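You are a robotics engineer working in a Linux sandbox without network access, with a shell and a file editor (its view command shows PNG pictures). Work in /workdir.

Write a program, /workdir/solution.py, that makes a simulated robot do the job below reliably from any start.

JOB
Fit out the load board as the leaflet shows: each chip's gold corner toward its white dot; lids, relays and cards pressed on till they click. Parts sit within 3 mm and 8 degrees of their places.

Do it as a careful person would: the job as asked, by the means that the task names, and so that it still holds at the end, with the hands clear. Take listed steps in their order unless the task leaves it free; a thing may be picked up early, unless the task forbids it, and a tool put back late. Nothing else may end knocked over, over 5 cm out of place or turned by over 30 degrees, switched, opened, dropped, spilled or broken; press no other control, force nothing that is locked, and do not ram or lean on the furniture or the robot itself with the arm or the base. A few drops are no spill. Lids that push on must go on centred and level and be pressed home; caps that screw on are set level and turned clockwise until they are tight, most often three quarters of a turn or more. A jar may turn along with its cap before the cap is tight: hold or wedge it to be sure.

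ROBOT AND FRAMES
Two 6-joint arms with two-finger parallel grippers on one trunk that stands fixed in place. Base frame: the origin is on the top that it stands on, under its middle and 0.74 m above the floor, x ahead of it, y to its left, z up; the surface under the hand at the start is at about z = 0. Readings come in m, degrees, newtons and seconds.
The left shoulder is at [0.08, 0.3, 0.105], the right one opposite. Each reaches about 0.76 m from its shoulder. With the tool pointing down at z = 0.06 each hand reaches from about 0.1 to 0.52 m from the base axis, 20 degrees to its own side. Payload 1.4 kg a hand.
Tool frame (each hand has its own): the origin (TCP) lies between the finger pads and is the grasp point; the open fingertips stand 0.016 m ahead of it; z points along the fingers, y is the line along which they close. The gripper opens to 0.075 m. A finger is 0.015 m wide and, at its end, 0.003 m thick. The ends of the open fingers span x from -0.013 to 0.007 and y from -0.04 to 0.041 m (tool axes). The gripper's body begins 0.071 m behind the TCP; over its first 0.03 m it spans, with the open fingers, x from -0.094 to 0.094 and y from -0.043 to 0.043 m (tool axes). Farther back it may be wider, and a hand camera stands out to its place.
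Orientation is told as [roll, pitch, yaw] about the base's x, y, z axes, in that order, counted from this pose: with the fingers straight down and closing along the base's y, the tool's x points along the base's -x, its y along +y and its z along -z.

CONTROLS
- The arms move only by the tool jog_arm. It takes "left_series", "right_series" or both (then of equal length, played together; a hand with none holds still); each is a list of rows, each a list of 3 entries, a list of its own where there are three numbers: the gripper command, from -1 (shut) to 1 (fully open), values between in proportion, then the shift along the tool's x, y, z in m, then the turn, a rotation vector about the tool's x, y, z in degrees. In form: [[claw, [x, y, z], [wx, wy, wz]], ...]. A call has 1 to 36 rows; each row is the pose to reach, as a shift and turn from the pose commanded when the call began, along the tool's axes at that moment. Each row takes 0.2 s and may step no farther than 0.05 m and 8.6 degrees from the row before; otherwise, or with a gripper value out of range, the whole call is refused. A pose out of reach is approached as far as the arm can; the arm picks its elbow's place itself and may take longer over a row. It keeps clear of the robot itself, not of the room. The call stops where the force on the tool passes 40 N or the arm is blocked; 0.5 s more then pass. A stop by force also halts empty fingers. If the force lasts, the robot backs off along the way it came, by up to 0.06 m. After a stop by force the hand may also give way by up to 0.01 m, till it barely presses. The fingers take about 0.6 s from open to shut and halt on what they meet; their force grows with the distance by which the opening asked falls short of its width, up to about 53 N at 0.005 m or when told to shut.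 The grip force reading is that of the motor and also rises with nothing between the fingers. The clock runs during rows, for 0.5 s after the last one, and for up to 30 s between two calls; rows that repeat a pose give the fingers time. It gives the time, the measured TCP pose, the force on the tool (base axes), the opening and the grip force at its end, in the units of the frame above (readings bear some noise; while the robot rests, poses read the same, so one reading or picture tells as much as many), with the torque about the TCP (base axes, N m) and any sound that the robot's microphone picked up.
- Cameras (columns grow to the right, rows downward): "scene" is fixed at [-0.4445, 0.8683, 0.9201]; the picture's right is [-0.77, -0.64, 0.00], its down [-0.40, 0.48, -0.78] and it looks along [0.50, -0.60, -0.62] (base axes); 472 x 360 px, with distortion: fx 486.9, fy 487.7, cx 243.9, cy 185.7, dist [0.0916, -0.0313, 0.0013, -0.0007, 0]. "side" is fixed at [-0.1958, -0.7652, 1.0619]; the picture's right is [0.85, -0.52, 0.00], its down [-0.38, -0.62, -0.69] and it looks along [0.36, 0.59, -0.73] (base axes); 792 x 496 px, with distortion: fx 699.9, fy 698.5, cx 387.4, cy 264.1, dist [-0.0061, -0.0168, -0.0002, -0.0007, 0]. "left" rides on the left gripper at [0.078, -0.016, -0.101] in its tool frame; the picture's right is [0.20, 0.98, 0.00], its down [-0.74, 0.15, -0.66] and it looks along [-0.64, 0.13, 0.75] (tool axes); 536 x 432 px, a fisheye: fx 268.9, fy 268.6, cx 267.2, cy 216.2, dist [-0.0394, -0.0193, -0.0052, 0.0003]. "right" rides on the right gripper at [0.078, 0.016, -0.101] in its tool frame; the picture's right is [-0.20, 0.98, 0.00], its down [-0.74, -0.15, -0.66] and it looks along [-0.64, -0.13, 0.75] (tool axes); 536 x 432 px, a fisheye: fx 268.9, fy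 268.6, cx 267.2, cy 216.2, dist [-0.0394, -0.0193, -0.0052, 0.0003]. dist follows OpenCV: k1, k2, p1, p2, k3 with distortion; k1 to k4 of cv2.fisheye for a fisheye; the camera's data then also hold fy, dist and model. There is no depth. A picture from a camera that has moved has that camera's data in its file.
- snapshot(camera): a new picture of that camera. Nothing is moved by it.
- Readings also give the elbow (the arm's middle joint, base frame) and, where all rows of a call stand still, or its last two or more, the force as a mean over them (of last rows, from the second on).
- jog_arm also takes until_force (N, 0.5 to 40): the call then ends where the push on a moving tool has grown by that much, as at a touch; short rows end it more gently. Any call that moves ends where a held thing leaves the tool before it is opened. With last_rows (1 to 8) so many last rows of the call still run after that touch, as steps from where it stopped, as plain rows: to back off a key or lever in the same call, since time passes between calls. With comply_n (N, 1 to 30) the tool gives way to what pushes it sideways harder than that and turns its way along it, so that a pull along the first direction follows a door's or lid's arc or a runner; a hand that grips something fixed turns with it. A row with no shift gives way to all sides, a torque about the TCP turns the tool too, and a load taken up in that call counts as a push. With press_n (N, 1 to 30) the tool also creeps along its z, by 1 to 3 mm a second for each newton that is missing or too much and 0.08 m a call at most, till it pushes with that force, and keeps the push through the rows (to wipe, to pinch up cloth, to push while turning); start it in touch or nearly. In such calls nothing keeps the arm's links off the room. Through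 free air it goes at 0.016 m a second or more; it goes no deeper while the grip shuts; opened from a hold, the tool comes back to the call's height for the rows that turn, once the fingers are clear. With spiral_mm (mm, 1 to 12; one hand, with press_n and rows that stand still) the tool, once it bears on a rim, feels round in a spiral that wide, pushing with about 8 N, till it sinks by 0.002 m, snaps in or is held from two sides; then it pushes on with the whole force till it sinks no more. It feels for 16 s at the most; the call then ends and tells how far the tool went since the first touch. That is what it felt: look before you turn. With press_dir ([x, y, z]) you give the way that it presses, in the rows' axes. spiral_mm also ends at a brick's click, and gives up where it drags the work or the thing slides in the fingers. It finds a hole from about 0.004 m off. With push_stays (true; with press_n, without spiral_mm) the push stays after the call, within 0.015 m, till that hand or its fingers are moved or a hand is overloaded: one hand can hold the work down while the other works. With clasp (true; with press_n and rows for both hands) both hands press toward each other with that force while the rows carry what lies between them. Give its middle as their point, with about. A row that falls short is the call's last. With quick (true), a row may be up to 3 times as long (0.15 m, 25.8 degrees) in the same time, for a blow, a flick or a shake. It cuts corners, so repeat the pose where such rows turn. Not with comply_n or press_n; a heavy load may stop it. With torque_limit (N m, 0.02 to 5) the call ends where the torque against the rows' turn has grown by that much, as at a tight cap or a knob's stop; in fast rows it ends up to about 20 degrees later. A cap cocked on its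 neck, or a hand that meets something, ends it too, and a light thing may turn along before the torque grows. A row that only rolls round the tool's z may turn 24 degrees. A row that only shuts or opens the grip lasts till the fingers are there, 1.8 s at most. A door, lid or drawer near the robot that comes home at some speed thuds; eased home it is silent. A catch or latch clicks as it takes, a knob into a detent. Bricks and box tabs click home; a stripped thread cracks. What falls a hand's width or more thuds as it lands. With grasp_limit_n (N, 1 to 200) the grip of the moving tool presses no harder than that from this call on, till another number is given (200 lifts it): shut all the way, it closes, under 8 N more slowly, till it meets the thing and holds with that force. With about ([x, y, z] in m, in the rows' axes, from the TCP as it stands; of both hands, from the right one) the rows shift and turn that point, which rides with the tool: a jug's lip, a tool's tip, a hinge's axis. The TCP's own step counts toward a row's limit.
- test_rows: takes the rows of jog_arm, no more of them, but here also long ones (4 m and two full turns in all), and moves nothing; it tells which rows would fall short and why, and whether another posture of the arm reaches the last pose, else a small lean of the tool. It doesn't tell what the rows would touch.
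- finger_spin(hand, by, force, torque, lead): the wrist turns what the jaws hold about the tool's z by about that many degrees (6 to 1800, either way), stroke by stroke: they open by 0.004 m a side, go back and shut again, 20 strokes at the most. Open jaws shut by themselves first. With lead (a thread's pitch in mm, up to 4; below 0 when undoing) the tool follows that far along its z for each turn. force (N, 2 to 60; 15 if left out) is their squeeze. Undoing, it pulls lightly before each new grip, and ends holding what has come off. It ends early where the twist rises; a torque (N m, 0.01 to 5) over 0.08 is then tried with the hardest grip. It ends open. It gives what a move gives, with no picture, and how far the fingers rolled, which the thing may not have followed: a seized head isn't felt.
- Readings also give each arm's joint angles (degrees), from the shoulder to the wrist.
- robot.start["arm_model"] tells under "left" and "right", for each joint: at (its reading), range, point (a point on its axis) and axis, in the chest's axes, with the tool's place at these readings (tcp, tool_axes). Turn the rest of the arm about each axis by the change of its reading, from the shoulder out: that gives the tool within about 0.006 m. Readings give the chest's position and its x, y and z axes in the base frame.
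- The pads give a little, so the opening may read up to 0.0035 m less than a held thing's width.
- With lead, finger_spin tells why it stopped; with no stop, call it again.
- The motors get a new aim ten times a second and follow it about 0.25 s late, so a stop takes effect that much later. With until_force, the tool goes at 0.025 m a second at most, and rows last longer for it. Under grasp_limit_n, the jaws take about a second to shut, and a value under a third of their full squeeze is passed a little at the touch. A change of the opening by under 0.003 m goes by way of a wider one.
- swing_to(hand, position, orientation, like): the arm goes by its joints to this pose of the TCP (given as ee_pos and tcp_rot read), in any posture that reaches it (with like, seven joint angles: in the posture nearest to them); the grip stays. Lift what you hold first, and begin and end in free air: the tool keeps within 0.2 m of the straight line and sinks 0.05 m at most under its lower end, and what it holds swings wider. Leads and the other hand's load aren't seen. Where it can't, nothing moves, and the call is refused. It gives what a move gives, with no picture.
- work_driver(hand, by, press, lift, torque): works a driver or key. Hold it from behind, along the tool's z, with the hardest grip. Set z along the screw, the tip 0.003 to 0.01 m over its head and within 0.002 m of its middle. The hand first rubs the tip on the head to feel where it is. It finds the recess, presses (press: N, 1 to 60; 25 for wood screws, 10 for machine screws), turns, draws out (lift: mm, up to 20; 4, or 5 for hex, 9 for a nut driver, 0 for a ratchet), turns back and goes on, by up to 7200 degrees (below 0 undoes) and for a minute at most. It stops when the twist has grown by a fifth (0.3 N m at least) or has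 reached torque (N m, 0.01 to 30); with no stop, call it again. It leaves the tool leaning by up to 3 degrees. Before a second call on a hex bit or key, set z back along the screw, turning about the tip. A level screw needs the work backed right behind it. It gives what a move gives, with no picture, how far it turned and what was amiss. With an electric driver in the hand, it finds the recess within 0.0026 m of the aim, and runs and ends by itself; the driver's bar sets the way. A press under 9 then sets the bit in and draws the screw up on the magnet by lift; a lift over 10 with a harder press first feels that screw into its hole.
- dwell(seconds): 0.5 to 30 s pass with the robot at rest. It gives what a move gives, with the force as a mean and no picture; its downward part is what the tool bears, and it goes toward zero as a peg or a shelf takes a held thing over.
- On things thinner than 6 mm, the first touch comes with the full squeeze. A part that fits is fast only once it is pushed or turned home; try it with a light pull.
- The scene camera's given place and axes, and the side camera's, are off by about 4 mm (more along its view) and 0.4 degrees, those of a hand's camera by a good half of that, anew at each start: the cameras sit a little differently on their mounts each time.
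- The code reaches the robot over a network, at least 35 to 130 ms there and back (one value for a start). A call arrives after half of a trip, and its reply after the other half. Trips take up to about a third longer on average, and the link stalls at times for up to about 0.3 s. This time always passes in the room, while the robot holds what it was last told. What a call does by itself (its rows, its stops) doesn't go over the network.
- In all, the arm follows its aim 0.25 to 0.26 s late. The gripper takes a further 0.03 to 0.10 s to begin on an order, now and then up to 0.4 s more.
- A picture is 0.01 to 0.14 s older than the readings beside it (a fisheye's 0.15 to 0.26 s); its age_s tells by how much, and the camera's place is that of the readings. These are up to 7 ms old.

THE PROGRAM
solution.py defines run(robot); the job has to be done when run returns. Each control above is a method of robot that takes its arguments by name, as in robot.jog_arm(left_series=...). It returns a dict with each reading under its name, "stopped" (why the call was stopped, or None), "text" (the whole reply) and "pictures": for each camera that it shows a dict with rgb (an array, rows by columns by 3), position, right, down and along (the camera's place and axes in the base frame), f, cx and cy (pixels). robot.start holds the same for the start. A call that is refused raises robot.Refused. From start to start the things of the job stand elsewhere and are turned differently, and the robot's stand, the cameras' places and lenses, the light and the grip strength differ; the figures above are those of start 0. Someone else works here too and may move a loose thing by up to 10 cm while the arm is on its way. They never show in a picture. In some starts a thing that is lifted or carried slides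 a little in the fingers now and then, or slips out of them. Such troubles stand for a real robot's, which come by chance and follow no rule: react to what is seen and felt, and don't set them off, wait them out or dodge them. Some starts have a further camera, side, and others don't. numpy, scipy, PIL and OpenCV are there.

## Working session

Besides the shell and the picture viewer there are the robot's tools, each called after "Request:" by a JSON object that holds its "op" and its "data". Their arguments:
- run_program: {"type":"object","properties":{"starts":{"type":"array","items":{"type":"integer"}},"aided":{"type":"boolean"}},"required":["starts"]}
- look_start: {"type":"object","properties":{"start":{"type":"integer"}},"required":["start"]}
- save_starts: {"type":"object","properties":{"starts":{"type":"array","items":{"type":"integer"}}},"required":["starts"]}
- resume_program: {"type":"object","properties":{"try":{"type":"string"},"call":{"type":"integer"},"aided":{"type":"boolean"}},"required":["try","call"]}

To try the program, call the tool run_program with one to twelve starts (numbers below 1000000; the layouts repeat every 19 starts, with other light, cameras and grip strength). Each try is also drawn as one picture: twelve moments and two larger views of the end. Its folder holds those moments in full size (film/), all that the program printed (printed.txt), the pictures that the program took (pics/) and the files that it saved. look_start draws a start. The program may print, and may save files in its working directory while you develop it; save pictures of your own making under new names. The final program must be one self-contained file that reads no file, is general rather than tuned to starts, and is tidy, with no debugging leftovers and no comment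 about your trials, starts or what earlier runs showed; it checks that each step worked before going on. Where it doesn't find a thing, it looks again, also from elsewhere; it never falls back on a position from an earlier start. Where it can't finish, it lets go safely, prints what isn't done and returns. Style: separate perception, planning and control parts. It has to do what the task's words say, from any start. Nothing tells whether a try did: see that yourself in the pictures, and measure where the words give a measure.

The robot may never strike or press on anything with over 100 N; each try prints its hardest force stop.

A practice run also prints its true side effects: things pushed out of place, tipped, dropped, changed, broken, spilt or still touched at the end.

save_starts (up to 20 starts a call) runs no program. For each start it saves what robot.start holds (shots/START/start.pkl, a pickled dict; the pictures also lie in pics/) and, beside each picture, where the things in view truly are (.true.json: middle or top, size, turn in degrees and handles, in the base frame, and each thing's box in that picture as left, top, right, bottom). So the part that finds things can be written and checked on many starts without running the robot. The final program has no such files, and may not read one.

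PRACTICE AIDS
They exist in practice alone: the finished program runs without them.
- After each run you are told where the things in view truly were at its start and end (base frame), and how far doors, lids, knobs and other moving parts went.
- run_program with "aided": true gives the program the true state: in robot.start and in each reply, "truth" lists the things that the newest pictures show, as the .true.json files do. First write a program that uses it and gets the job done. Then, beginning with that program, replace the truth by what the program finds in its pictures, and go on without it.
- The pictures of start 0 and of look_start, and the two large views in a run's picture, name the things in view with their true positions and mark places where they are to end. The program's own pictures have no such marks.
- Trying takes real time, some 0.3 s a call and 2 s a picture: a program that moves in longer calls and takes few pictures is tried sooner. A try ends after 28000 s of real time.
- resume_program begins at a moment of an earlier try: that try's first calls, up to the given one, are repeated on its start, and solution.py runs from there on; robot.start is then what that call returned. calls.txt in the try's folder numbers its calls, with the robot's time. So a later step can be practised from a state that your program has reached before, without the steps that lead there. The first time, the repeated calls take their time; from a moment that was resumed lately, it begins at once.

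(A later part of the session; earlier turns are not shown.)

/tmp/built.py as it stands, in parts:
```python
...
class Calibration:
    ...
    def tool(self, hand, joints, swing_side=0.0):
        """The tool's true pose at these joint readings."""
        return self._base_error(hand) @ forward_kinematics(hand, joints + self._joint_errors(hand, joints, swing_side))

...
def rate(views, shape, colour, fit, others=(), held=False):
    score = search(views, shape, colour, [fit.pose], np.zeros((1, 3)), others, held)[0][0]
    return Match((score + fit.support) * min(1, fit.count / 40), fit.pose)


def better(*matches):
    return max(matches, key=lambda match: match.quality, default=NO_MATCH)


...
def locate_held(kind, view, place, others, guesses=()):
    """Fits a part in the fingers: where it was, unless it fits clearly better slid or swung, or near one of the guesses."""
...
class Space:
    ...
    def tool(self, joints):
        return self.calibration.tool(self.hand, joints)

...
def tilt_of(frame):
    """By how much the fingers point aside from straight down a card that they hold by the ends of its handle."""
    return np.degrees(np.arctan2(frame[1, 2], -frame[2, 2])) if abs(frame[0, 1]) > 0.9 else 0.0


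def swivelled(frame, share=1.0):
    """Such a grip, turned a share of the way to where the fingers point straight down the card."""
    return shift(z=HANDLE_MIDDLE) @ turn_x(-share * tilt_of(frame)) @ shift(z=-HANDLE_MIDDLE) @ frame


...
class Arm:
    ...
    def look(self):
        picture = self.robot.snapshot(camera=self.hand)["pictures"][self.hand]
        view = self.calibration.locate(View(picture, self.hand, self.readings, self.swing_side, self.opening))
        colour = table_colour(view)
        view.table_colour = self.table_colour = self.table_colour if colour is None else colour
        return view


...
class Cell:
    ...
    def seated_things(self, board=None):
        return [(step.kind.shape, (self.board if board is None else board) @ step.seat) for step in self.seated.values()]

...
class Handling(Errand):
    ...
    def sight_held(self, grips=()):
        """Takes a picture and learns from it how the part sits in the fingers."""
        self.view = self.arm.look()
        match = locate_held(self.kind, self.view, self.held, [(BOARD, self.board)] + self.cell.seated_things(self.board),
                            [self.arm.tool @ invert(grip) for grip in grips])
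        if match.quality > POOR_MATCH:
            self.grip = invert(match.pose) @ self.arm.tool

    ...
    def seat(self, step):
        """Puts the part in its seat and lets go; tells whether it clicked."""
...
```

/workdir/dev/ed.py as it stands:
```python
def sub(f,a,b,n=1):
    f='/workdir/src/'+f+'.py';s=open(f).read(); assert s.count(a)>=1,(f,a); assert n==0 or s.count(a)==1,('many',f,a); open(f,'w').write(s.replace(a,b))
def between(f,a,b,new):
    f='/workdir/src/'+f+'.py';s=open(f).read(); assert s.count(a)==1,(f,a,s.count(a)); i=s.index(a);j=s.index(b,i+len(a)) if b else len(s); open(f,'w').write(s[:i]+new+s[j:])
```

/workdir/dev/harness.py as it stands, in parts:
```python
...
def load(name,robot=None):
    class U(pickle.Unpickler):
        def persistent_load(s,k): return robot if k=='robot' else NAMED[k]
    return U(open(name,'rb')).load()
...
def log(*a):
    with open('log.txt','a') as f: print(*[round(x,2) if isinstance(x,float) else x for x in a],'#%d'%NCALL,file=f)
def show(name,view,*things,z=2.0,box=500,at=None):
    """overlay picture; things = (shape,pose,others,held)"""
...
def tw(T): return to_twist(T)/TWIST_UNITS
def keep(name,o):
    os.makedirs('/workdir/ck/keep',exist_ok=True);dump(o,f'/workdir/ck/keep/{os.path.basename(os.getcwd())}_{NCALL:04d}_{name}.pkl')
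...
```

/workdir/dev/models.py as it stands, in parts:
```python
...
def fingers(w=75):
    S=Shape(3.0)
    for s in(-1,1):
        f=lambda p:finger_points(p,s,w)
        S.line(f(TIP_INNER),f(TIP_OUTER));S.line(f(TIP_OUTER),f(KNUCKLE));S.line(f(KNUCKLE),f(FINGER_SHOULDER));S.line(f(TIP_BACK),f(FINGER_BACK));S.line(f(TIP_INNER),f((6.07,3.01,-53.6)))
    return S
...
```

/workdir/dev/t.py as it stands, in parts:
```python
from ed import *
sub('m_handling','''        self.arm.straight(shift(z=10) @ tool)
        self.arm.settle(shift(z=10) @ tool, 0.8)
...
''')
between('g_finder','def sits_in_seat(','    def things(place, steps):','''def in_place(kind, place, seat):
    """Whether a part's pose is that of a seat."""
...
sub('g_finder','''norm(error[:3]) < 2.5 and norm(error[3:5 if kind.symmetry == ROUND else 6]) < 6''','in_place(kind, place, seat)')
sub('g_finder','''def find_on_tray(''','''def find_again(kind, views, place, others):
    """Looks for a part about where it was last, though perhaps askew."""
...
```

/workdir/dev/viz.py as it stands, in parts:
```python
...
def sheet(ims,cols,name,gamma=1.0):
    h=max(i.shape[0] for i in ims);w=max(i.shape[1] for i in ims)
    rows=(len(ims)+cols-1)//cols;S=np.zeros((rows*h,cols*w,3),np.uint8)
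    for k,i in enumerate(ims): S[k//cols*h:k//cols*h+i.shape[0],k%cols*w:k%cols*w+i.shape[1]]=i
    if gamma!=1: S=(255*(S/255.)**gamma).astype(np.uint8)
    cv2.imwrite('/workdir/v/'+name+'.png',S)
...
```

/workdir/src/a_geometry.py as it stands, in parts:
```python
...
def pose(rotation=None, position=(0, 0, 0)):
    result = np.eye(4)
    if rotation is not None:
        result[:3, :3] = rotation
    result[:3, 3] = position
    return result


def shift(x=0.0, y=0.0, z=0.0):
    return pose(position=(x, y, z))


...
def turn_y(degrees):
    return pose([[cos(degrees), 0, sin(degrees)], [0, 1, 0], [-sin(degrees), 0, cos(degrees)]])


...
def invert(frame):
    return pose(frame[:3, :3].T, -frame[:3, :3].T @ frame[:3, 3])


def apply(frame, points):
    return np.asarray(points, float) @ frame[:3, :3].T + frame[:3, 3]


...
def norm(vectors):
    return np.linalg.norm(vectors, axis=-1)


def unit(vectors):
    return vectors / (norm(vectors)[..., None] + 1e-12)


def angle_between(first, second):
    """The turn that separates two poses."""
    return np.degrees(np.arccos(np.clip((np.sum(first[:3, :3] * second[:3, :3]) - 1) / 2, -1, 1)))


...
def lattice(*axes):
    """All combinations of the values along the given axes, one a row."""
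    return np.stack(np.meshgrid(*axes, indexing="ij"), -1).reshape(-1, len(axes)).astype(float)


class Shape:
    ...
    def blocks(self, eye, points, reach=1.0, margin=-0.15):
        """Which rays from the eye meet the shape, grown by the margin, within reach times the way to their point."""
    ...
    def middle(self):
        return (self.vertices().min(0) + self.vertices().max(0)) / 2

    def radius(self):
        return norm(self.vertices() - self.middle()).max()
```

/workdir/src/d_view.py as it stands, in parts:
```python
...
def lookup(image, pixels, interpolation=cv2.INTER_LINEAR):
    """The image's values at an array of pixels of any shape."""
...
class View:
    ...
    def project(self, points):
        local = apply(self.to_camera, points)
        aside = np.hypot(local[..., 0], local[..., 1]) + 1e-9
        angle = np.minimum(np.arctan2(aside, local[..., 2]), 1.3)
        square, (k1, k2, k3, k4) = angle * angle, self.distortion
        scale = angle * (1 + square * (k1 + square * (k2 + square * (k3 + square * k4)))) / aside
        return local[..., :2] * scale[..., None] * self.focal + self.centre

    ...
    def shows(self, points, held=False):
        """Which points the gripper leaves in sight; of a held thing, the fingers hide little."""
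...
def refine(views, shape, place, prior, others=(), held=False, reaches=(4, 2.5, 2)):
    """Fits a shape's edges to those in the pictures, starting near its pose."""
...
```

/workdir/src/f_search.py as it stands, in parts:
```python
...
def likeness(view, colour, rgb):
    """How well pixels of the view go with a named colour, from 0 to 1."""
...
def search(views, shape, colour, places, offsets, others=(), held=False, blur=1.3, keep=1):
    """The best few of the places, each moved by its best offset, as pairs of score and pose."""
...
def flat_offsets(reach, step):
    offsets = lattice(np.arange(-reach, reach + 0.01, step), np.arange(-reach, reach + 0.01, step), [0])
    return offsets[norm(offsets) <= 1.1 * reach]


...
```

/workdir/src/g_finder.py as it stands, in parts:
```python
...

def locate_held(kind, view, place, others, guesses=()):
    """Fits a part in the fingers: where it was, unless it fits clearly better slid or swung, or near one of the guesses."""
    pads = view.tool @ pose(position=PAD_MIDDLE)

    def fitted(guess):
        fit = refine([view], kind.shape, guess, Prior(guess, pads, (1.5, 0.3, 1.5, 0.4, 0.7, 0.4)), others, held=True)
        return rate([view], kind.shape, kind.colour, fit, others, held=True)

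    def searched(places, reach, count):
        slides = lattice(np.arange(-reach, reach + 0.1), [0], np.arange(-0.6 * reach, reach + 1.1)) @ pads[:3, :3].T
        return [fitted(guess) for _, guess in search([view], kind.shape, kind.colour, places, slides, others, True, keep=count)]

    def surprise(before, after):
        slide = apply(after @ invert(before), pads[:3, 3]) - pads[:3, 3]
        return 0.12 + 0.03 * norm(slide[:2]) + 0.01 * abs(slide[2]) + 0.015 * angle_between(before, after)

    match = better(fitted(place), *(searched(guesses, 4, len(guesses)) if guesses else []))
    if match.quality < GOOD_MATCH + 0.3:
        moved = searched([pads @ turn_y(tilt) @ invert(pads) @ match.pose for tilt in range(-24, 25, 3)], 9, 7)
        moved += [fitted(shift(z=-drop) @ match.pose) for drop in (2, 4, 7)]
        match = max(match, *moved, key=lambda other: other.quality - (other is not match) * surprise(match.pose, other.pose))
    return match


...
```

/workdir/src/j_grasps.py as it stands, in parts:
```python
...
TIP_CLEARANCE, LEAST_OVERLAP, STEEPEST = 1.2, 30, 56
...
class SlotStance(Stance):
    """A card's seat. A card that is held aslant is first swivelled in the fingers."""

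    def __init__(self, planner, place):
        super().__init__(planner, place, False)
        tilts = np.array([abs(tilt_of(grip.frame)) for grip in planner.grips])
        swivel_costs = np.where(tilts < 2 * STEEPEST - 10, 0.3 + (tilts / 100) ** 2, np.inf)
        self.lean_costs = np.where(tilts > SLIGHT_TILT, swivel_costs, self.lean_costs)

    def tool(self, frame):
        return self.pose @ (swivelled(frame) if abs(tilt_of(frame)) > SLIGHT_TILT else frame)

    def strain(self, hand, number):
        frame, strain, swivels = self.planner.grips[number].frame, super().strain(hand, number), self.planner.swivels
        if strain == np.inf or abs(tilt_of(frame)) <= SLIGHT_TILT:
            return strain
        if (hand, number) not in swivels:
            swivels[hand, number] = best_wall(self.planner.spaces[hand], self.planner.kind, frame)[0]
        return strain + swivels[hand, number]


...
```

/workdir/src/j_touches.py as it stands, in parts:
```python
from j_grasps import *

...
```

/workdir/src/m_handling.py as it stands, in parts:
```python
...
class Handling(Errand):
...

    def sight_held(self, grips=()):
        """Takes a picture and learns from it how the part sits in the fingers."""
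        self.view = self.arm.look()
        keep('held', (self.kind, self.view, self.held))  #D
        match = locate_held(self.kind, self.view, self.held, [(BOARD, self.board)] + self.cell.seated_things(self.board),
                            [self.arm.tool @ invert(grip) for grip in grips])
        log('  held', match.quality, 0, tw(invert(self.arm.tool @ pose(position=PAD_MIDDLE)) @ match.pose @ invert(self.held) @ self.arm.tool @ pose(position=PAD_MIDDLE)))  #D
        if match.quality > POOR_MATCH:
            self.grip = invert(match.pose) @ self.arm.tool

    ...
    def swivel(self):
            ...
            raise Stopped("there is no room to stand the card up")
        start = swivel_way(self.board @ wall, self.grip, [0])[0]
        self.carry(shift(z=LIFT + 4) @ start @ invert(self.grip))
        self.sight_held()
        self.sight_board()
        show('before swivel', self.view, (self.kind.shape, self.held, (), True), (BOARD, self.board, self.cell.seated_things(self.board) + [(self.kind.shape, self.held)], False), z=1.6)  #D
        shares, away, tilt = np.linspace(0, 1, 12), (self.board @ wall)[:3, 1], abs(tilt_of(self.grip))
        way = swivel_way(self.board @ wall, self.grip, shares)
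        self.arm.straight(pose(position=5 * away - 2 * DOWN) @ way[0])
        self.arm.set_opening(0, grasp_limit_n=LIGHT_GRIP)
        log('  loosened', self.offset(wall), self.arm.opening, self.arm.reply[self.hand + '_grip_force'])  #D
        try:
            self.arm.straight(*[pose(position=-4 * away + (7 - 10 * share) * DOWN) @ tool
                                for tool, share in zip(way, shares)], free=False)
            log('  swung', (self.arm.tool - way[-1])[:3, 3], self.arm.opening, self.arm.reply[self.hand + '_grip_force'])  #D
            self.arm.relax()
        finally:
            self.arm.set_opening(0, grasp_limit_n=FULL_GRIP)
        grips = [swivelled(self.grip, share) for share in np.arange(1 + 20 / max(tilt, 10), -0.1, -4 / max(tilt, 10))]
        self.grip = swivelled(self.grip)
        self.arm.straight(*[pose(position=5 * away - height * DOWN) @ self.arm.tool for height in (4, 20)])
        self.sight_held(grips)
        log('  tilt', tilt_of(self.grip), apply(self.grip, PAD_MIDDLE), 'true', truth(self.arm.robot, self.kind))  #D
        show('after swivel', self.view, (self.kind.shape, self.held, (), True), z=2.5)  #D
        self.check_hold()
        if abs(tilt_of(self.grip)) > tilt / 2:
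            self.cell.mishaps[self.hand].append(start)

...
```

```bash
cd /workdir/dev; python - <<'E'
from ed import *
between('g_finder','def locate_held','def find_again','''def locate_held(kind, view, place, others, swung=False):
    """Fits a part in the fingers: where it was, unless it fits clearly better slid or turned, or is known to have swung."""
    pads = view.tool @ pose(position=PAD_MIDDLE)

    def fitted(guess):
        fit = refine([view], kind.shape, guess, Prior(guess, pads, (1.5, 0.3, 1.5, 0.4, 0.8, 0.4)), others, held=True)
        return rate([view], kind.shape, kind.colour, fit, others, held=True)

    def searched(middle, tilts, reach):
        places = [pads @ turn_y(tilt) @ invert(pads) @ middle for tilt in tilts]
        slides = lattice(np.arange(-reach, reach + 0.1), [0], np.arange(-0.6 * reach, reach + 1.1)) @ pads[:3, :3].T
        return [fitted(guess) for _, guess in search([view], kind.shape, kind.colour, places, slides, others, True, keep=7)]

    def surprise(before, after):
        slide = apply(after @ invert(before), pads[:3, 3]) - pads[:3, 3]
        return 0.12 + 0.03 * norm(slide[:2]) + 0.01 * abs(slide[2]) + 0.015 * angle_between(before, after)

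    match = better(fitted(place), *(searched(place, range(-114, 115, 3), 7) if swung else []))
    if match.quality < GOOD_MATCH + 0.3:
        moved = searched(match.pose, range(-24, 25, 3), 9) + [fitted(shift(z=-drop) @ match.pose) for drop in (2, 4, 7)]
        match = max(match, *moved, key=lambda other: other.quality - (other is not match) * surprise(match.pose, other.pose))
    return match


''')
between('m_handling','    def sight_held','        log(','''    def sight_held(self, swung=False):
        """Takes a picture and learns from it how the part sits in the fingers."""
        self.view = self.arm.look()
        keep('held', (self.kind, self.view, self.held))  #D
        others = [(BOARD, self.board)] + self.cell.seated_things(self.board)
        match = locate_held(self.kind, self.view, self.held, others, swung)
''')
sub('m_handling','''        grips = [swivelled(self.grip, share) for share in np.arange(1 + 20 / max(tilt, 10), -0.1, -4 / max(tilt, 10))]
''','')
sub('m_handling','self.sight_held(grips)','self.sight_held(swung=True)')
E
cat > h5.py <<'E'
from harness import *
import re
for d in sorted(glob.glob('/workdir/runs/02[6-9]*')+glob.glob('/workdir/runs/03*')):
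    run=os.path.basename(d)
    if len(sys.argv)>1 and not re.search(sys.argv[1],run): continue
    for l in open(d+'/log.txt'):
        m=re.match(r'  tilt (\S+) .* true \[\((\[.*?\]), (\S+), (\d+)\)\] #(\d+)',l)
        if m:
            f=f'/workdir/ck/keep/{run}_{int(m[5]):04d}_held.pkl'
            if not os.path.exists(f): continue
            kind,view,held=load(f);t0=time.time();r=locate_held(kind,view,held,(),True)
            c=apply(r.pose,kind.shape.middle());t=np.degrees(np.arccos(r.pose[2,2]))
            print(run,m[5],kind.name[:3],'old',m[1],'new %.1f'%tilt_of(invert(r.pose)@view.tool),'q %.2f'%r.quality,'world %.1f true %s'%(t,m[4]),(np.array(eval(m[2]))-c).round(),'%.1fs'%(time.time()-t0),'<<<' if abs(t-int(m[4]))>3 else '')
E
python h5.py
```

```text
026_start1 85 red old -5.05 new -5.0 q 2.26 world 3.8 true 5 [-1. -1. -2.] 0.8s 
026_start1 146 yel old -2.33 new -2.3 q 2.37 world 1.4 true 2 [-1.  0. -2.] 0.7s 
027_start10 429 red old -89.03 new -89.5 q 2.45 world 89.5 true 89 [-5.  2. -2.] 0.8s 
027_start10 438 red old -88.93 new -89.4 q 2.46 world 89.3 true 89 [-5.  2. -2.] 0.9s 
027_start10 471 red old -2.85 new -2.7 q 2.22 world 1.4 true 2 [-4.  2. -2.] 0.8s 
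027_start10 514 yel old -13.02 new -13.0 q 2.46 world 11.1 true 11 [-4.  3. -0.] 0.6s 
027_start16 643 yel old -4.82 new -38.8 q 2.44 world 37.0 true 3 [ 0.  3. -5.] 0.9s <<<
027_start3 627 red old -4.02 new -4.4 q 2.25 world 2.9 true 3 [ 9. -3. -2.] 0.9s 
027_start3 675 yel old -8.03 new -8.2 q 2.48 world 6.0 true 7 [ 8. -2. -1.] 0.8s 
027_start7 408 red old -4.91 new -5.0 q 2.27 world 3.2 true 4 [14. -1. -1.] 0.8s 
027_start7 438 yel old -90.31 new 35.8 q 2.07 world 35.7 true 91 [ 14. -39.  22.] 0.8s <<<
027_start7 447 yel old -90.32 new 36.0 q 2.07 world 35.6 true 91 [ 14. -39.  24.] 0.8s <<<
027_start7 495 yel old -82.57 new -82.0 q 2.57 world 82.8 true 83 [14.  0. -2.] 0.8s 
027_start7 504 yel old -79.3 new -78.4 q 2.61 world 78.9 true 78 [14. -0. -1.] 1.0s 
027_start7 544 yel old -99.08 new -99.0 q 2.47 world 99.5 true 100 [14.  1. -2.] 0.9s 
027_start7 553 yel old -98.73 new -98.8 q 2.47 world 99.5 true 100 [14. -0. -1.] 0.9s 
027_start7 581 yel old -98.81 new -99.0 q 2.41 world 99.4 true 100 [14. -0. -1.] 1.0s 
027_start7 590 yel old 30.94 new -101.7 q 2.28 world 102.0 true 102 [15. -0. -1.] 1.0s 
027_start7 624 yel old -11.32 new -11.3 q 2.49 world 9.2 true 10 [14. -0. -2.] 0.8s 
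028_start19 491 red old -24.95 new -26.9 q 2.23 world 25.0 true 22 [ 8.  1. -3.] 0.8s <<<
028_start19 500 red old -10.8 new -44.4 q 2.01 world 42.3 true 9 [ 7. 20.  6.] 1.2s <<<
028_start19 533 yel old -11.1 new -11.7 q 2.57 world 10.2 true 10 [ 8.  2. -0.] 0.8s 
028_start21 498 red old -4.9 new -11.9 q 2.39 world 9.8 true 11 [-2.  3. -1.] 0.9s 
028_start21 581 red old -17.0 new -14.0 q 2.46 world 11.5 true 12 [-2.  3.  0.] 0.9s 
028_start21 590 red old 2.46 new -1.8 q 2.37 world 0.4 true 2 [ 2.  3. -2.] 0.8s 
028_start21 660 red old -13.07 new 42.0 q 2.11 world 42.0 true 119 [ -2. -28.  24.] 0.7s <<<
028_start21 862 yel old -11.92 new -11.9 q 2.53 world 9.7 true 11 [-1.  3. -2.] 0.7s 
028_start21 974 red old -2.54 new -10.7 q 2.33 world 8.2 true 9 [-2.  3. -1.] 0.8s 
028_start21 1049 red old -1.61 new -8.1 q 2.34 world 6.4 true 8 [-1.  3. -1.] 0.7s 
028_start21 1113 red old -2.5 new -9.9 q 2.35 world 8.0 true 10 [-2.  3. -1.] 0.8s 
028_start21 1181 red old -5.05 new -13.3 q 2.44 world 11.1 true 12 [-2.  3. -2.] 0.7s 
028_start21 1249 red old -2.19 new -8.5 q 2.34 world 6.9 true 9 [-2.  4. -1.] 0.8s 
028_start24 444 red old 2.92 new -2.0 q 2.29 world 1.2 true 3 [-5. -2. -2.] 0.8s 
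028_start24 573 red old 7.24 new 36.0 q 2.02 world 37.0 true 171 [ -6. -17.   8.] 1.3s <<<
028_start24 855 yel old -5.96 new -5.8 q 2.38 world 4.2 true 4 [-5. -3. -1.] 0.9s 
028_start25 403 red old -0.43 new -7.1 q 2.41 world 5.9 true 7 [13. -4. -1.] 0.7s 
028_start25 509 yel old -8.55 new -8.7 q 2.55 world 7.1 true 8 [13. -4. -1.] 0.7s 
028_start28 438 red old -36.01 new -36.1 q 2.25 world 34.2 true 4 [-2. 12. -5.] 0.8s <<<
028_start28 447 red old 8.62 new 9.0 q 2.32 world 8.9 true 11 [-2.  1. -2.] 0.7s 
028_start28 541 yel old -9.42 new -9.6 q 2.58 world 7.9 true 8 [-2.  1. -1.] 0.8s 
028_start32 830 red old -20.62 new -41.9 q 2.01 world 41.0 true 12 [  4. -17.   2.] 1.1s <<<
028_start32 839 red old -8.51 new -8.3 q 2.15 world 6.2 true 6 [ 3.  0. -2.] 0.7s 
028_start32 868 red old -49.95 new -72.0 q 2.10 world 72.6 true 73 [ 3. -0. -1.] 0.6s 
028_start32 877 red old -32.02 new -86.8 q 2.14 world 86.8 true 89 [ 3.  0. -1.] 0.8s 
028_start32 886 red old -31.99 new -87.3 q 2.13 world 87.2 true 88 [ 3. -0. -1.] 0.9s 
028_start32 932 red old -14.18 new -13.8 q 2.37 world 10.6 true 12 [ 3. -2. -1.] 0.8s 
028_start32 967 yel old -9.08 new -9.6 q 2.38 world 7.6 true 8 [ 3. -0. -1.] 0.7s 
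028_start33 392 red old -6.04 new -14.5 q 2.43 world 12.7 true 13 [ 9.  1. -1.] 0.7s 
028_start33 466 red old -2.51 new -9.7 q 2.37 world 8.2 true 9 [ 9.  1. -1.] 0.7s 
028_start33 527 red old 1.81 new -5.2 q 2.31 world 3.8 true 5 [10.  2. -2.] 0.8s 
028_start33 603 red old -31.8 new -54.9 q 2.09 world 53.6 true 54 [11.  2. -4.] 0.8s 
028_start33 612 red old -31.81 new -32.8 q 2.21 world 32.7 true 56 [12.  5.  7.] 0.7s <<<
028_start33 621 red old -24.43 new -26.9 q 2.29 world 25.3 true 30 [12.  1. -0.] 0.8s <<<
028_start33 708 yel old -6.74 new -7.4 q 2.52 world 5.7 true 6 [11. -1. -1.] 0.6s 
028_start36 565 red old -1.51 new -8.2 q 2.31 world 6.3 true 7 [-5.  1. -1.] 0.7s 
028_start36 638 red old -24.76 new -38.8 q 2.27 world 38.4 true 21 [ -4. -10.  -0.] 0.7s <<<
028_start36 647 red old -8.0 new -2.8 q 2.18 world 1.4 true 1 [-3. -0. -2.] 0.7s 
028_start36 701 yel old -6.84 new -7.4 q 2.42 world 5.7 true 5 [-4. -1. -1.] 0.6s 
```

```bash
cd /workdir/dev; cat > h6.py <<'E'
from harness import *
import viz
os.chdir('/tmp');ims=[]
for f in sys.argv[1:]:
    kind,view,held=load(f'/workdir/ck/keep/{f}_held.pkl');r=locate_held(kind,view,held,(),True)
    show.n=0;show(f[4:],view,(kind.shape,r.pose,(),True),z=3,box=480,at=apply(view.tool,(0,0,15)));ims.append(cv2.imread(glob.glob('s001_'+f[4:]+'.jpg')[0]))
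viz.sheet(ims,4,'sv')
E
python h6.py 027_start16_0643 027_start7_0438 028_start19_0491 028_start19_0500 028_start21_0660 028_start24_0573 028_start28_0438 028_start32_0830 028_start33_0612 028_start33_0621 028_start36_0638 028_start36_0647
```

```text
(no output)
```

View /workdir/v/sv.png

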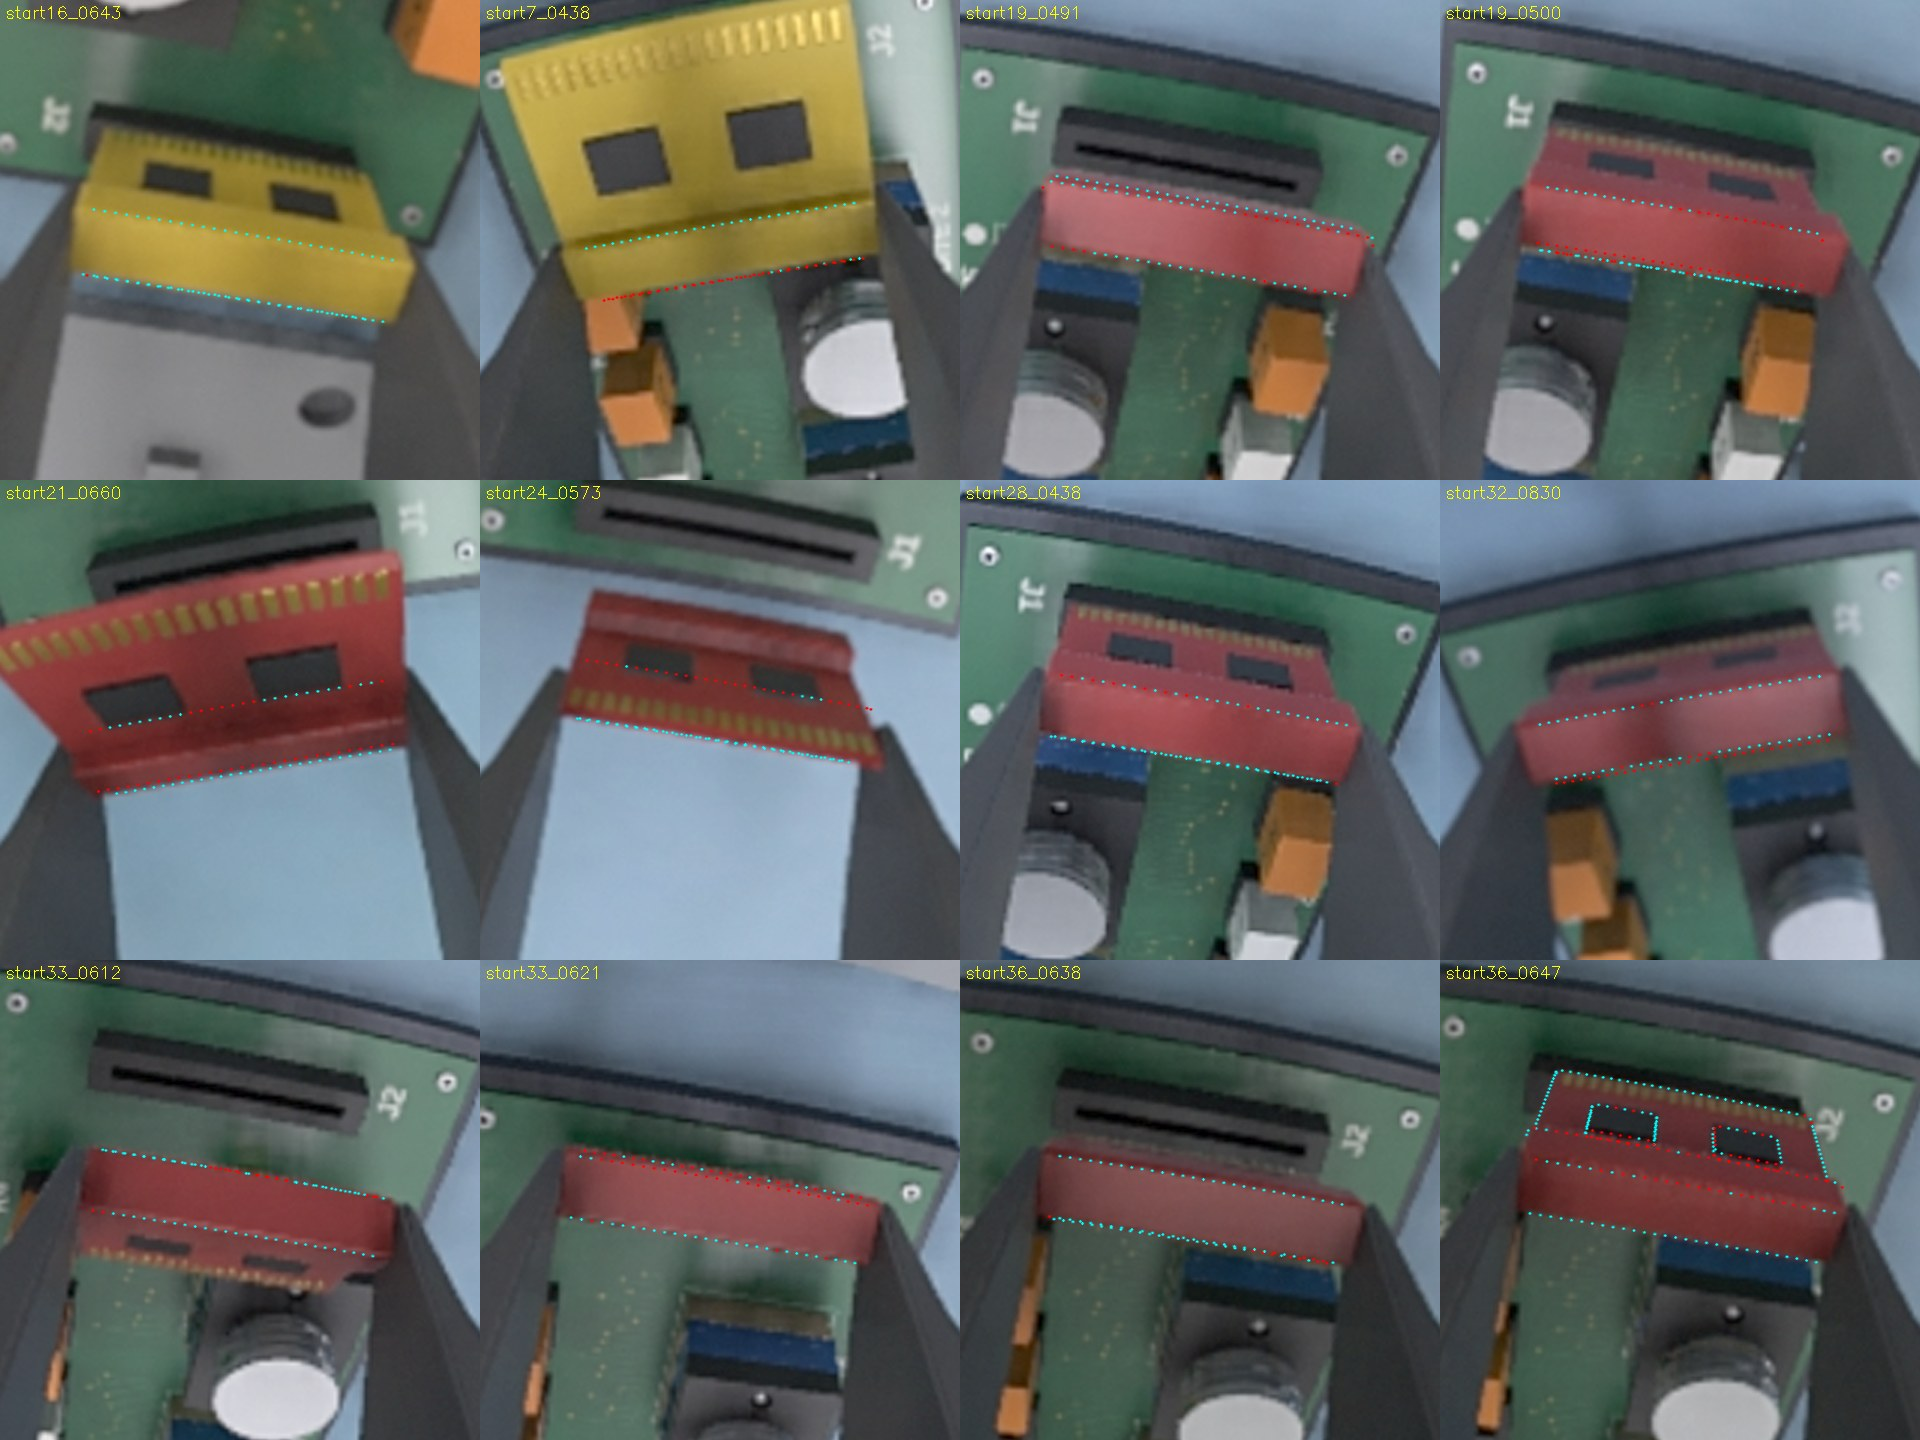

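```bash
cd /workdir/dev; python - <<'E'
from ed import *
between('g_finder','def locate_held','def find_again','''def coverage(kind, view, places):
    """How much of a held part's colour each of its poses accounts for, as a share of the most that any of them does."""
    pads = apply(view.tool, PAD_MIDDLE)
    across = unit(np.cross(view.tool[:3, 1], pads - view.eye))
    points = pads + flat_offsets(kind.shape.radius() + 24, 1.2)[:, :2] @ (across, view.tool[:3, 1])
    points = points[view.shows(points)]
    votes = 2 * likeness(view, kind.colour, lookup(view.rgb, view.project(points))) - 1
    sums = np.array([votes @ kind.shape.blocks(apply(back, view.eye), apply(back, points), np.inf, 0.0)
                     for back in map(invert, places)])
    return sums / max(sums.max(), 100)


def locate_held(kind, view, place, others, swung=False):
    """Fits a part in the fingers: where it was, unless it fits clearly better slid or turned, or is known to have swung."""
    pads = view.tool @ pose(position=PAD_MIDDLE)

    def fitted(guess):
        fit = refine([view], kind.shape, guess, Prior(guess, pads, (1.5, 0.3, 1.5, 0.4, 0.8, 0.4)), others, held=True)
        return rate([view], kind.shape, kind.colour, fit, others, held=True)

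    def ranked(matches, costs=0.0):
        worths = coverage(kind, view, [match.pose for match in matches]) + [match.quality for match in matches] - costs
        return [matches[index] for index in np.argsort(-worths)]

    def searched(middle, tilts, reach):
        places = [pads @ turn_y(tilt) @ invert(pads) @ middle for tilt in tilts]
        slides = lattice(np.arange(-reach, reach + 0.1), [0], np.arange(-0.6 * reach, reach + 1.1)) @ pads[:3, :3].T
        found = search([view], kind.shape, kind.colour, places, slides, others, held=True, keep=len(places))
        return [fitted(match.pose) for match in ranked([Match(*pair) for pair in found])[:7]]

    def surprise(before, after):
        slide = apply(after @ invert(before), pads[:3, 3]) - pads[:3, 3]
        return 0.12 + 0.03 * norm(slide[:2]) + 0.01 * abs(slide[2]) + 0.015 * angle_between(before, after)

    match = fitted(place)
    if swung:
        return ranked([match] + searched(place, range(-126, 127, 3), 7))[0]
    if match.quality < GOOD_MATCH + 0.3:
        moved = searched(match.pose, range(-24, 25, 3), 9) + [fitted(shift(z=-drop) @ match.pose) for drop in (2, 4, 7)]
        return ranked([match] + moved, np.array([0] + [surprise(match.pose, other.pose) for other in moved]))[0]
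    return match


''')
E
python h5.py | awk '/<<</{print} {n++} END{print n}'
```

```text
027_start7 438 yel old -90.31 new -78.0 q 1.94 world 78.1 true 91 [14. -2. -2.] 1.3s <<<
027_start7 447 yel old -90.32 new -66.0 q 1.87 world 66.4 true 91 [14. -2.  1.] 1.3s <<<
028_start24 573 red old 7.24 new 6.8 q 1.67 world 7.9 true 171 [-5. -1.  4.] 1.6s <<<
028_start33 621 red old -24.43 new -45.1 q 2.27 world 43.5 true 30 [12. -4. -3.] 1.5s <<<
028_start36 638 red old -24.76 new -24.8 q 2.21 world 24.3 true 21 [-4. -4.  1.] 1.5s <<<
58
```

```bash
cd /workdir/dev; cat > h7.py <<'E'
from harness import *
import re,viz
os.chdir('/tmp');ims=[]
for f in sorted(glob.glob('/workdir/ck/keep/028*_held.pkl')):
    if not re.search(sys.argv[1],f): continue
    kind,view,held=load(f)
    if not re.search(sys.argv[2],kind.name): continue
    pads=view.tool@pose(position=PAD_MIDDLE);d=lambda P,Q:tw(invert(pads)@P@invert(Q)@pads)
    r=locate_held(kind,view,held,())
    if len(sys.argv)>3:
        for P in (held,r.pose):
            show.n=0;show(f[26:-9],view,(kind.shape,P,(),True),z=3,box=480,at=apply(view.tool,(0,0,15)));ims.append(cv2.imread(glob.glob('s001_'+f[26:-9]+'.jpg')[0]))
    print(f[17:-9],kind.name,'q %.2f'%r.quality,d(r.pose,held).round(1),'tilt %.0f'%tilt_of(invert(r.pose)@view.tool))
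if ims: viz.sheet(ims,4,'sv')
E
python h7.py '33_0596|32_0861|32_0823|36_0631' card 1
```

```text
028_start32_0823 red card q 2.05 [-1.9 -0.  -0.4 -0.   0.9  0.1] tilt -44
028_start32_0861 red card q 2.32 [ 2.1 -0.  -4.   0.2 16.  -0.2] tilt -29
028_start33_0596 red card q 2.20 [ 1.4 -0.1 -2.6  0.1 -0.5 -0. ] tilt -53
028_start36_0631 red card q 2.05 [-3.   0.1  2.  -0.1 -2.1 -0.1] tilt -54
```

View /workdir/v/sv.png

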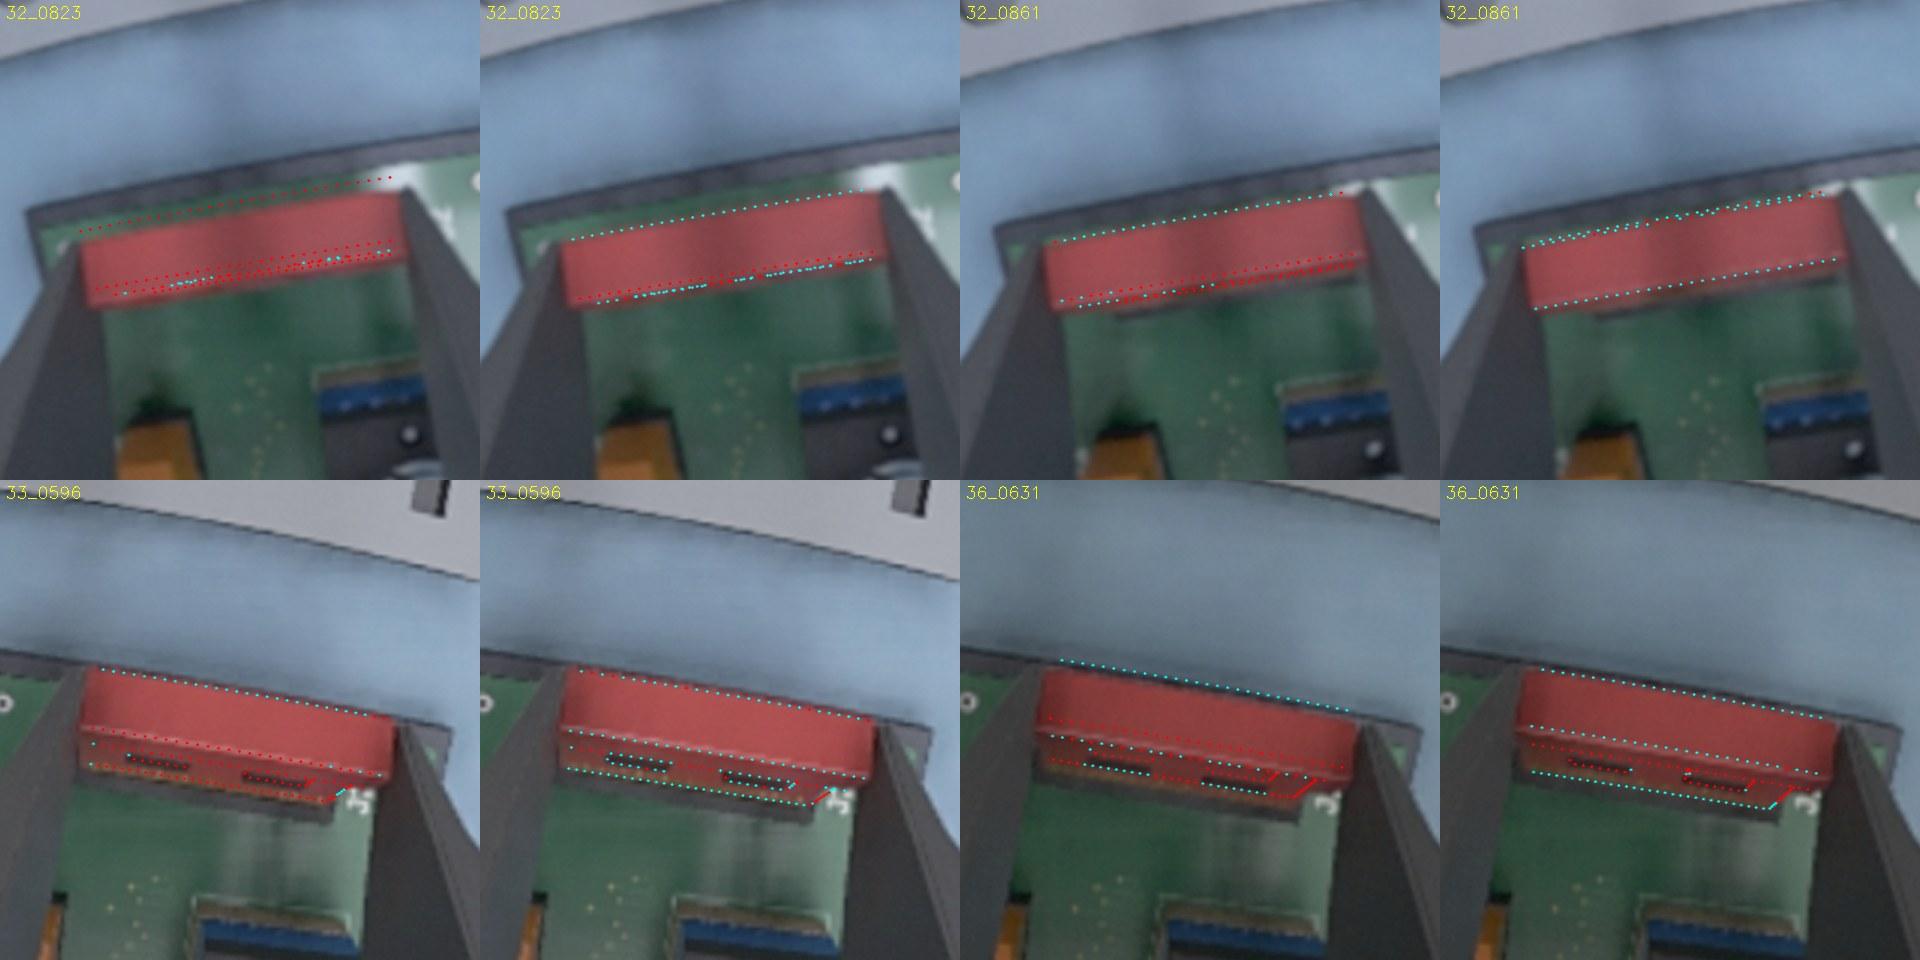

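```bash
cd /workdir/dev; python - <<'E'
from ed import *
sub('j_grasps','''        swivel_costs = np.where(tilts < 2 * STEEPEST - 10, 0.3 + (tilts / 100) ** 2, np.inf)
''','''        edge_on = np.array([abs(apply(grip.frame, CAMERA_BALLS[1])[1]) < 40 for grip in planner.grips])
        swivel_costs = np.where(tilts < 2 * STEEPEST - 10, 0.3 + (tilts / 100) ** 2 + 2.5 * edge_on, np.inf)
''')
sub('j_grasps','''"""A card's seat. A card that is held aslant is first swivelled in the fingers."""''','''"""A card's seat. A card that is held aslant is first swivelled in the fingers, best with its face toward the camera."""''')
sub('m_handling','pose(position=5 * away - 2 * DOWN) @ way[0]','pose(position=8 * away - 2 * DOWN) @ way[0]')
E
cd ..; cat src/j_touches.py; grep -n "white relay" runs/028_start36/log.txt | cut -c1-150 | head -40
```

```text
from j_grasps import *


# ======================================================================================================================
# Planning: pressing and dragging with the fingertips
# ======================================================================================================================

FINGERTIP = np.array([TIP_INNER, TIP_OUTER, (-8.5, 0, 15), (-8.5, 2.7, 15), TIP_BACK])
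DRAGS = np.array([length * np.array([cos(heading), sin(heading), 0])
                  for length in (35, 65, 95) for heading in range(0, 360, 30)])

# tool: the tool's pose when the fingertips touch the part. way: how far they then draw it.
Touch = namedtuple("Touch", "cost hand tool opening way")


def orientations(leans):
    """Tool orientations with the fingers leaning by these angles, to all sides."""
    return [turn_z(side) @ turn_y(lean) @ turn_z(heading - side) @ pose(TOOL_DOWN)
            for lean in leans for side in range(0, 360 if lean else 1, 30) for heading in range(0, 360, 30)]


def touching(orientation, point, opening):
    """The tool pose that sets the fingers' lowest corners on a point."""
    corners = apply(orientation, np.vstack([finger_points(FINGERTIP, side, opening) for side in (-1, 1)]))
    return pose(position=point - corners[corners[:, 2] < corners[:, 2].min() + 1.2].mean(0)) @ orientation


def touch_cost(space, tools, opening):
    skin = finger_skin(opening)
    if min(space.terrain.clearance(apply(tool, skin[skin[:, 2] > -25]), 2) for tool in tools) < TIP_CLEARANCE:
        return np.inf
    return (lean_of(tools[0]) / 30) ** 2 + posture_cost(space, tools + [shift(z=LIFT) @ tool for tool in tools], opening)


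def plan_press(spaces, kind, place):
    """How to press straight down on a part that stands in its seat, or None."""
    top = apply(place, (0, 0, kind.shape.vertices()[:, 2].max()))
    opening = 2 * kind.bore + 8 if kind.bore else 0.0
    for leans in ((0,), (10, 20)):
        tools = [touching(orientation, top, opening) for orientation in orientations(leans)]
        options = [Touch(touch_cost(space, [tool], opening), hand, tool, opening, np.zeros(3))
                   for hand, space in spaces.items() for tool in tools]
        best = min(options, key=lambda touch: touch.cost)
        if best.cost < np.inf:
            return best
    return None


def top_points(kind, place):
    """A few points on a lying part's highest faces, well apart and away from their rims."""
    own = Terrain(np.zeros(MAP_CELLS.shape[:2]), [(kind.shape, place)])
    middle = apply(place, kind.shape.middle())
    points = middle + flat_offsets(30, 1.5)
    points[:, 2] = own.height(points)
    level = own.height(points[:, None] + flat_offsets(4, 4) * 1.1).min(1) > points[:, 2].max() - 1.5
    points = points[level & (norm((points - middle)[:, :2]) >= (kind.bore and kind.bore + 5))]
    chosen = []
    for point in points[np.argsort(norm(points - middle))]:
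        if all(norm(point - other) > 16 for other in chosen):
            chosen.append(point)
    return chosen


def slides_freely(terrain, kind, place, way):
    """Whether a part meets nothing on a way that it does not already rest on."""
    outline = apply(place, kind.shape.outline())
    allowed = np.maximum(terrain.height(outline, 5), np.maximum(3, outline[:, 2] - 2))
    return all((terrain.height(outline + share * way, 3) <= allowed).all() for share in np.linspace(0.15, 1.1, 9))


def plan_drag(planner, spots):
    """How to draw a part that is hard to take to where it is easier, or None."""
    kind, place, spaces = planner.kind, planner.start.pose, planner.spaces
    starts = [Touch(touch_cost(space, [tool], 0.0), hand, tool, 0.0, None)
              for point in top_points(kind, place) for hand, space in spaces.items()
              if norm(point - arm_base(hand)) < 640
              for tool in (touching(orientation, point, 0.0) for orientation in orientations((0, 14, 26, 35, 42)))]
    starts = sorted((touch for touch in starts if touch.cost < np.inf), key=lambda touch: touch.cost)

    def hardship(way):
        there = pose(position=way) @ place
        astray = min((norm((spot - there[:3, 3])[:2]) for spot in spots), default=0.0)
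        return min(planner.cost_of_taking(Stance(planner, there, True)), 2 * HARD_PICK) + astray / 150 + norm(way) / 200

    ways = [way for way in DRAGS if starts and slides_freely(planner.terrain, kind, place, way)]
    best, limit = None, hardship(np.zeros(3)) + 0.3
    for cost, way in sorted(((hardship(way), way) for way in ways), key=lambda option: option[0]):
        for touch in starts[:60]:
            if cost + touch.cost / 4 >= limit:
                break
            tools = [pose(position=share * way) @ touch.tool for share in (0, 0.55, 1.1)]
            total = cost + touch_cost(spaces[touch.hand], tools, 0.0) / 4
            if total < limit:
                best, limit = touch._replace(cost=total, way=way), total
    return best


def plan_action(planner, spots, tray, detours):
    """The next move or drag of a part, or None."""
    homes = [tray @ home for home in CHIP.homes] if planner.kind is CHIP and tray is not None else []
    perches = [place for place in homes if planner.terrain.height(place[:3, 3]) < PEDESTAL_TOP + 2]
    drag = plan_drag(planner, spots) if HARD_PICK < planner.pick_cost < np.inf and detours < 3 else None
    return drag or planner.next_move(spots, perches, detours) or plan_drag(planner, spots)
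236:white relay in K2 at [436. 153.   9.] left 0.6 ('stage [397. 436.   8.]', 8, 8, 21, 37) #276
242:white relay in K2 at [412. 436.   8.] left 0.6 ('stage [397. 436.   8.]', 8, 8, 21, 37) #292
248:white relay in K2 at [411. 436.   8.] left 0.6 ('stage [397. 436.   8.]', 8, 8, 21, 37) #307
254:white relay in K2 at [412. 437.   8.] left 0.6 ('stage [397. 436.   8.]', 8, 8, 21, 37) #322
260:white relay in K2 at [411. 436.   8.] left 0.6 ('stage [397. 436.   8.]', 8, 8, 21, 37) #335
266:white relay in K2 at [412. 436.   8.] left 0.6 ('stage [397. 436.   8.]', 8, 8, 21, 37) #351
272:white relay in K2 at [412. 436.   8.] left 0.6 ('stage [397. 436.   8.]', 8, 8, 21, 37) #366
278:white relay in K2 at [411. 437.   8.] left 0.6 ('stage [397. 436.   8.]', 8, 8, 21, 37) #381
284:white relay in K2 at [411. 436.   8.] left 0.6 ('stage [397. 436.   8.]', 8, 8, 21, 37) #397
290:white relay in K2 at [411. 436.   8.] left 0.6 ('stage [397. 436.   8.]', 8, 8, 21, 37) #412
296:white relay in K2 at [411. 436.   8.] left 0.6 ('stage [397. 436.   8.]', 8, 8, 21, 37) #427
302:white relay in K2 at [412. 437.   8.] left 0.6 ('stage [397. 436.   8.]', 8, 8, 21, 37) #443
308:white relay in K2 at [412. 436.   8.] left 0.6 ('stage [397. 436.   8.]', 8, 8, 21, 37) #459
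314:white relay in K2 at [411. 437.   8.] left 0.6 ('stage [397. 436.   8.]', 8, 8, 21, 37) #474
530:white relay in K2 at [411. 437.   8.] left 0.6 ('stage [397. 436.   8.]', 8, 8, 21, 37) #733
536:white relay in K2 at [411. 436.   8.] left 0.6 ('stage [397. 436.   8.]', 8, 8, 21, 37) #748
542:white relay in K2 at [411. 437.   8.] left 0.6 ('stage [397. 436.   8.]', 8, 8, 21, 37) #762
548:white relay in K2 at [411. 436.   8.] left 0.6 ('stage [397. 436.   8.]', 8, 8, 21, 37) #775
554:white relay in K2 at [411. 437.   8.] left 0.6 ('stage [397. 436.   8.]', 8, 8, 21, 37) #789
560:white relay in K2 at [412. 436.   8.] left 0.6 ('stage [397. 436.   8.]', 8, 8, 21, 37) #804
566:white relay in K2 at [411. 436.   8.] left 0.6 ('stage [397. 436.   8.]', 8, 8, 21, 37) #819
572:white relay in K2 at [413. 436.   8.] left 0.6 ('stage [397. 436.   8.]', 8, 8, 21, 37) #834
578:white relay in K2 at [412. 436.   8.] left 0.6 ('stage [397. 436.   8.]', 8, 8, 21, 37) #850
584:white relay in K2 at [412. 436.   8.] left 0.6 ('stage [397. 436.   8.]', 8, 8, 21, 37) #865
590:white relay in K2 at [412. 436.   8.] left 0.6 ('stage [397. 436.   8.]', 8, 8, 21, 37) #881
596:white relay in K2 at [411. 436.   8.] left 0.6 ('stage [397. 436.   8.]', 8, 8, 21, 37) #896
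602:white relay in K2 at [412. 437.   8.] left 0.6 ('stage [397. 436.   8.]', 8, 8, 21, 37) #912
608:white relay in K2 at [413. 436.   8.] left 0.6 ('stage [397. 436.   8.]', 8, 8, 21, 37) #927
```

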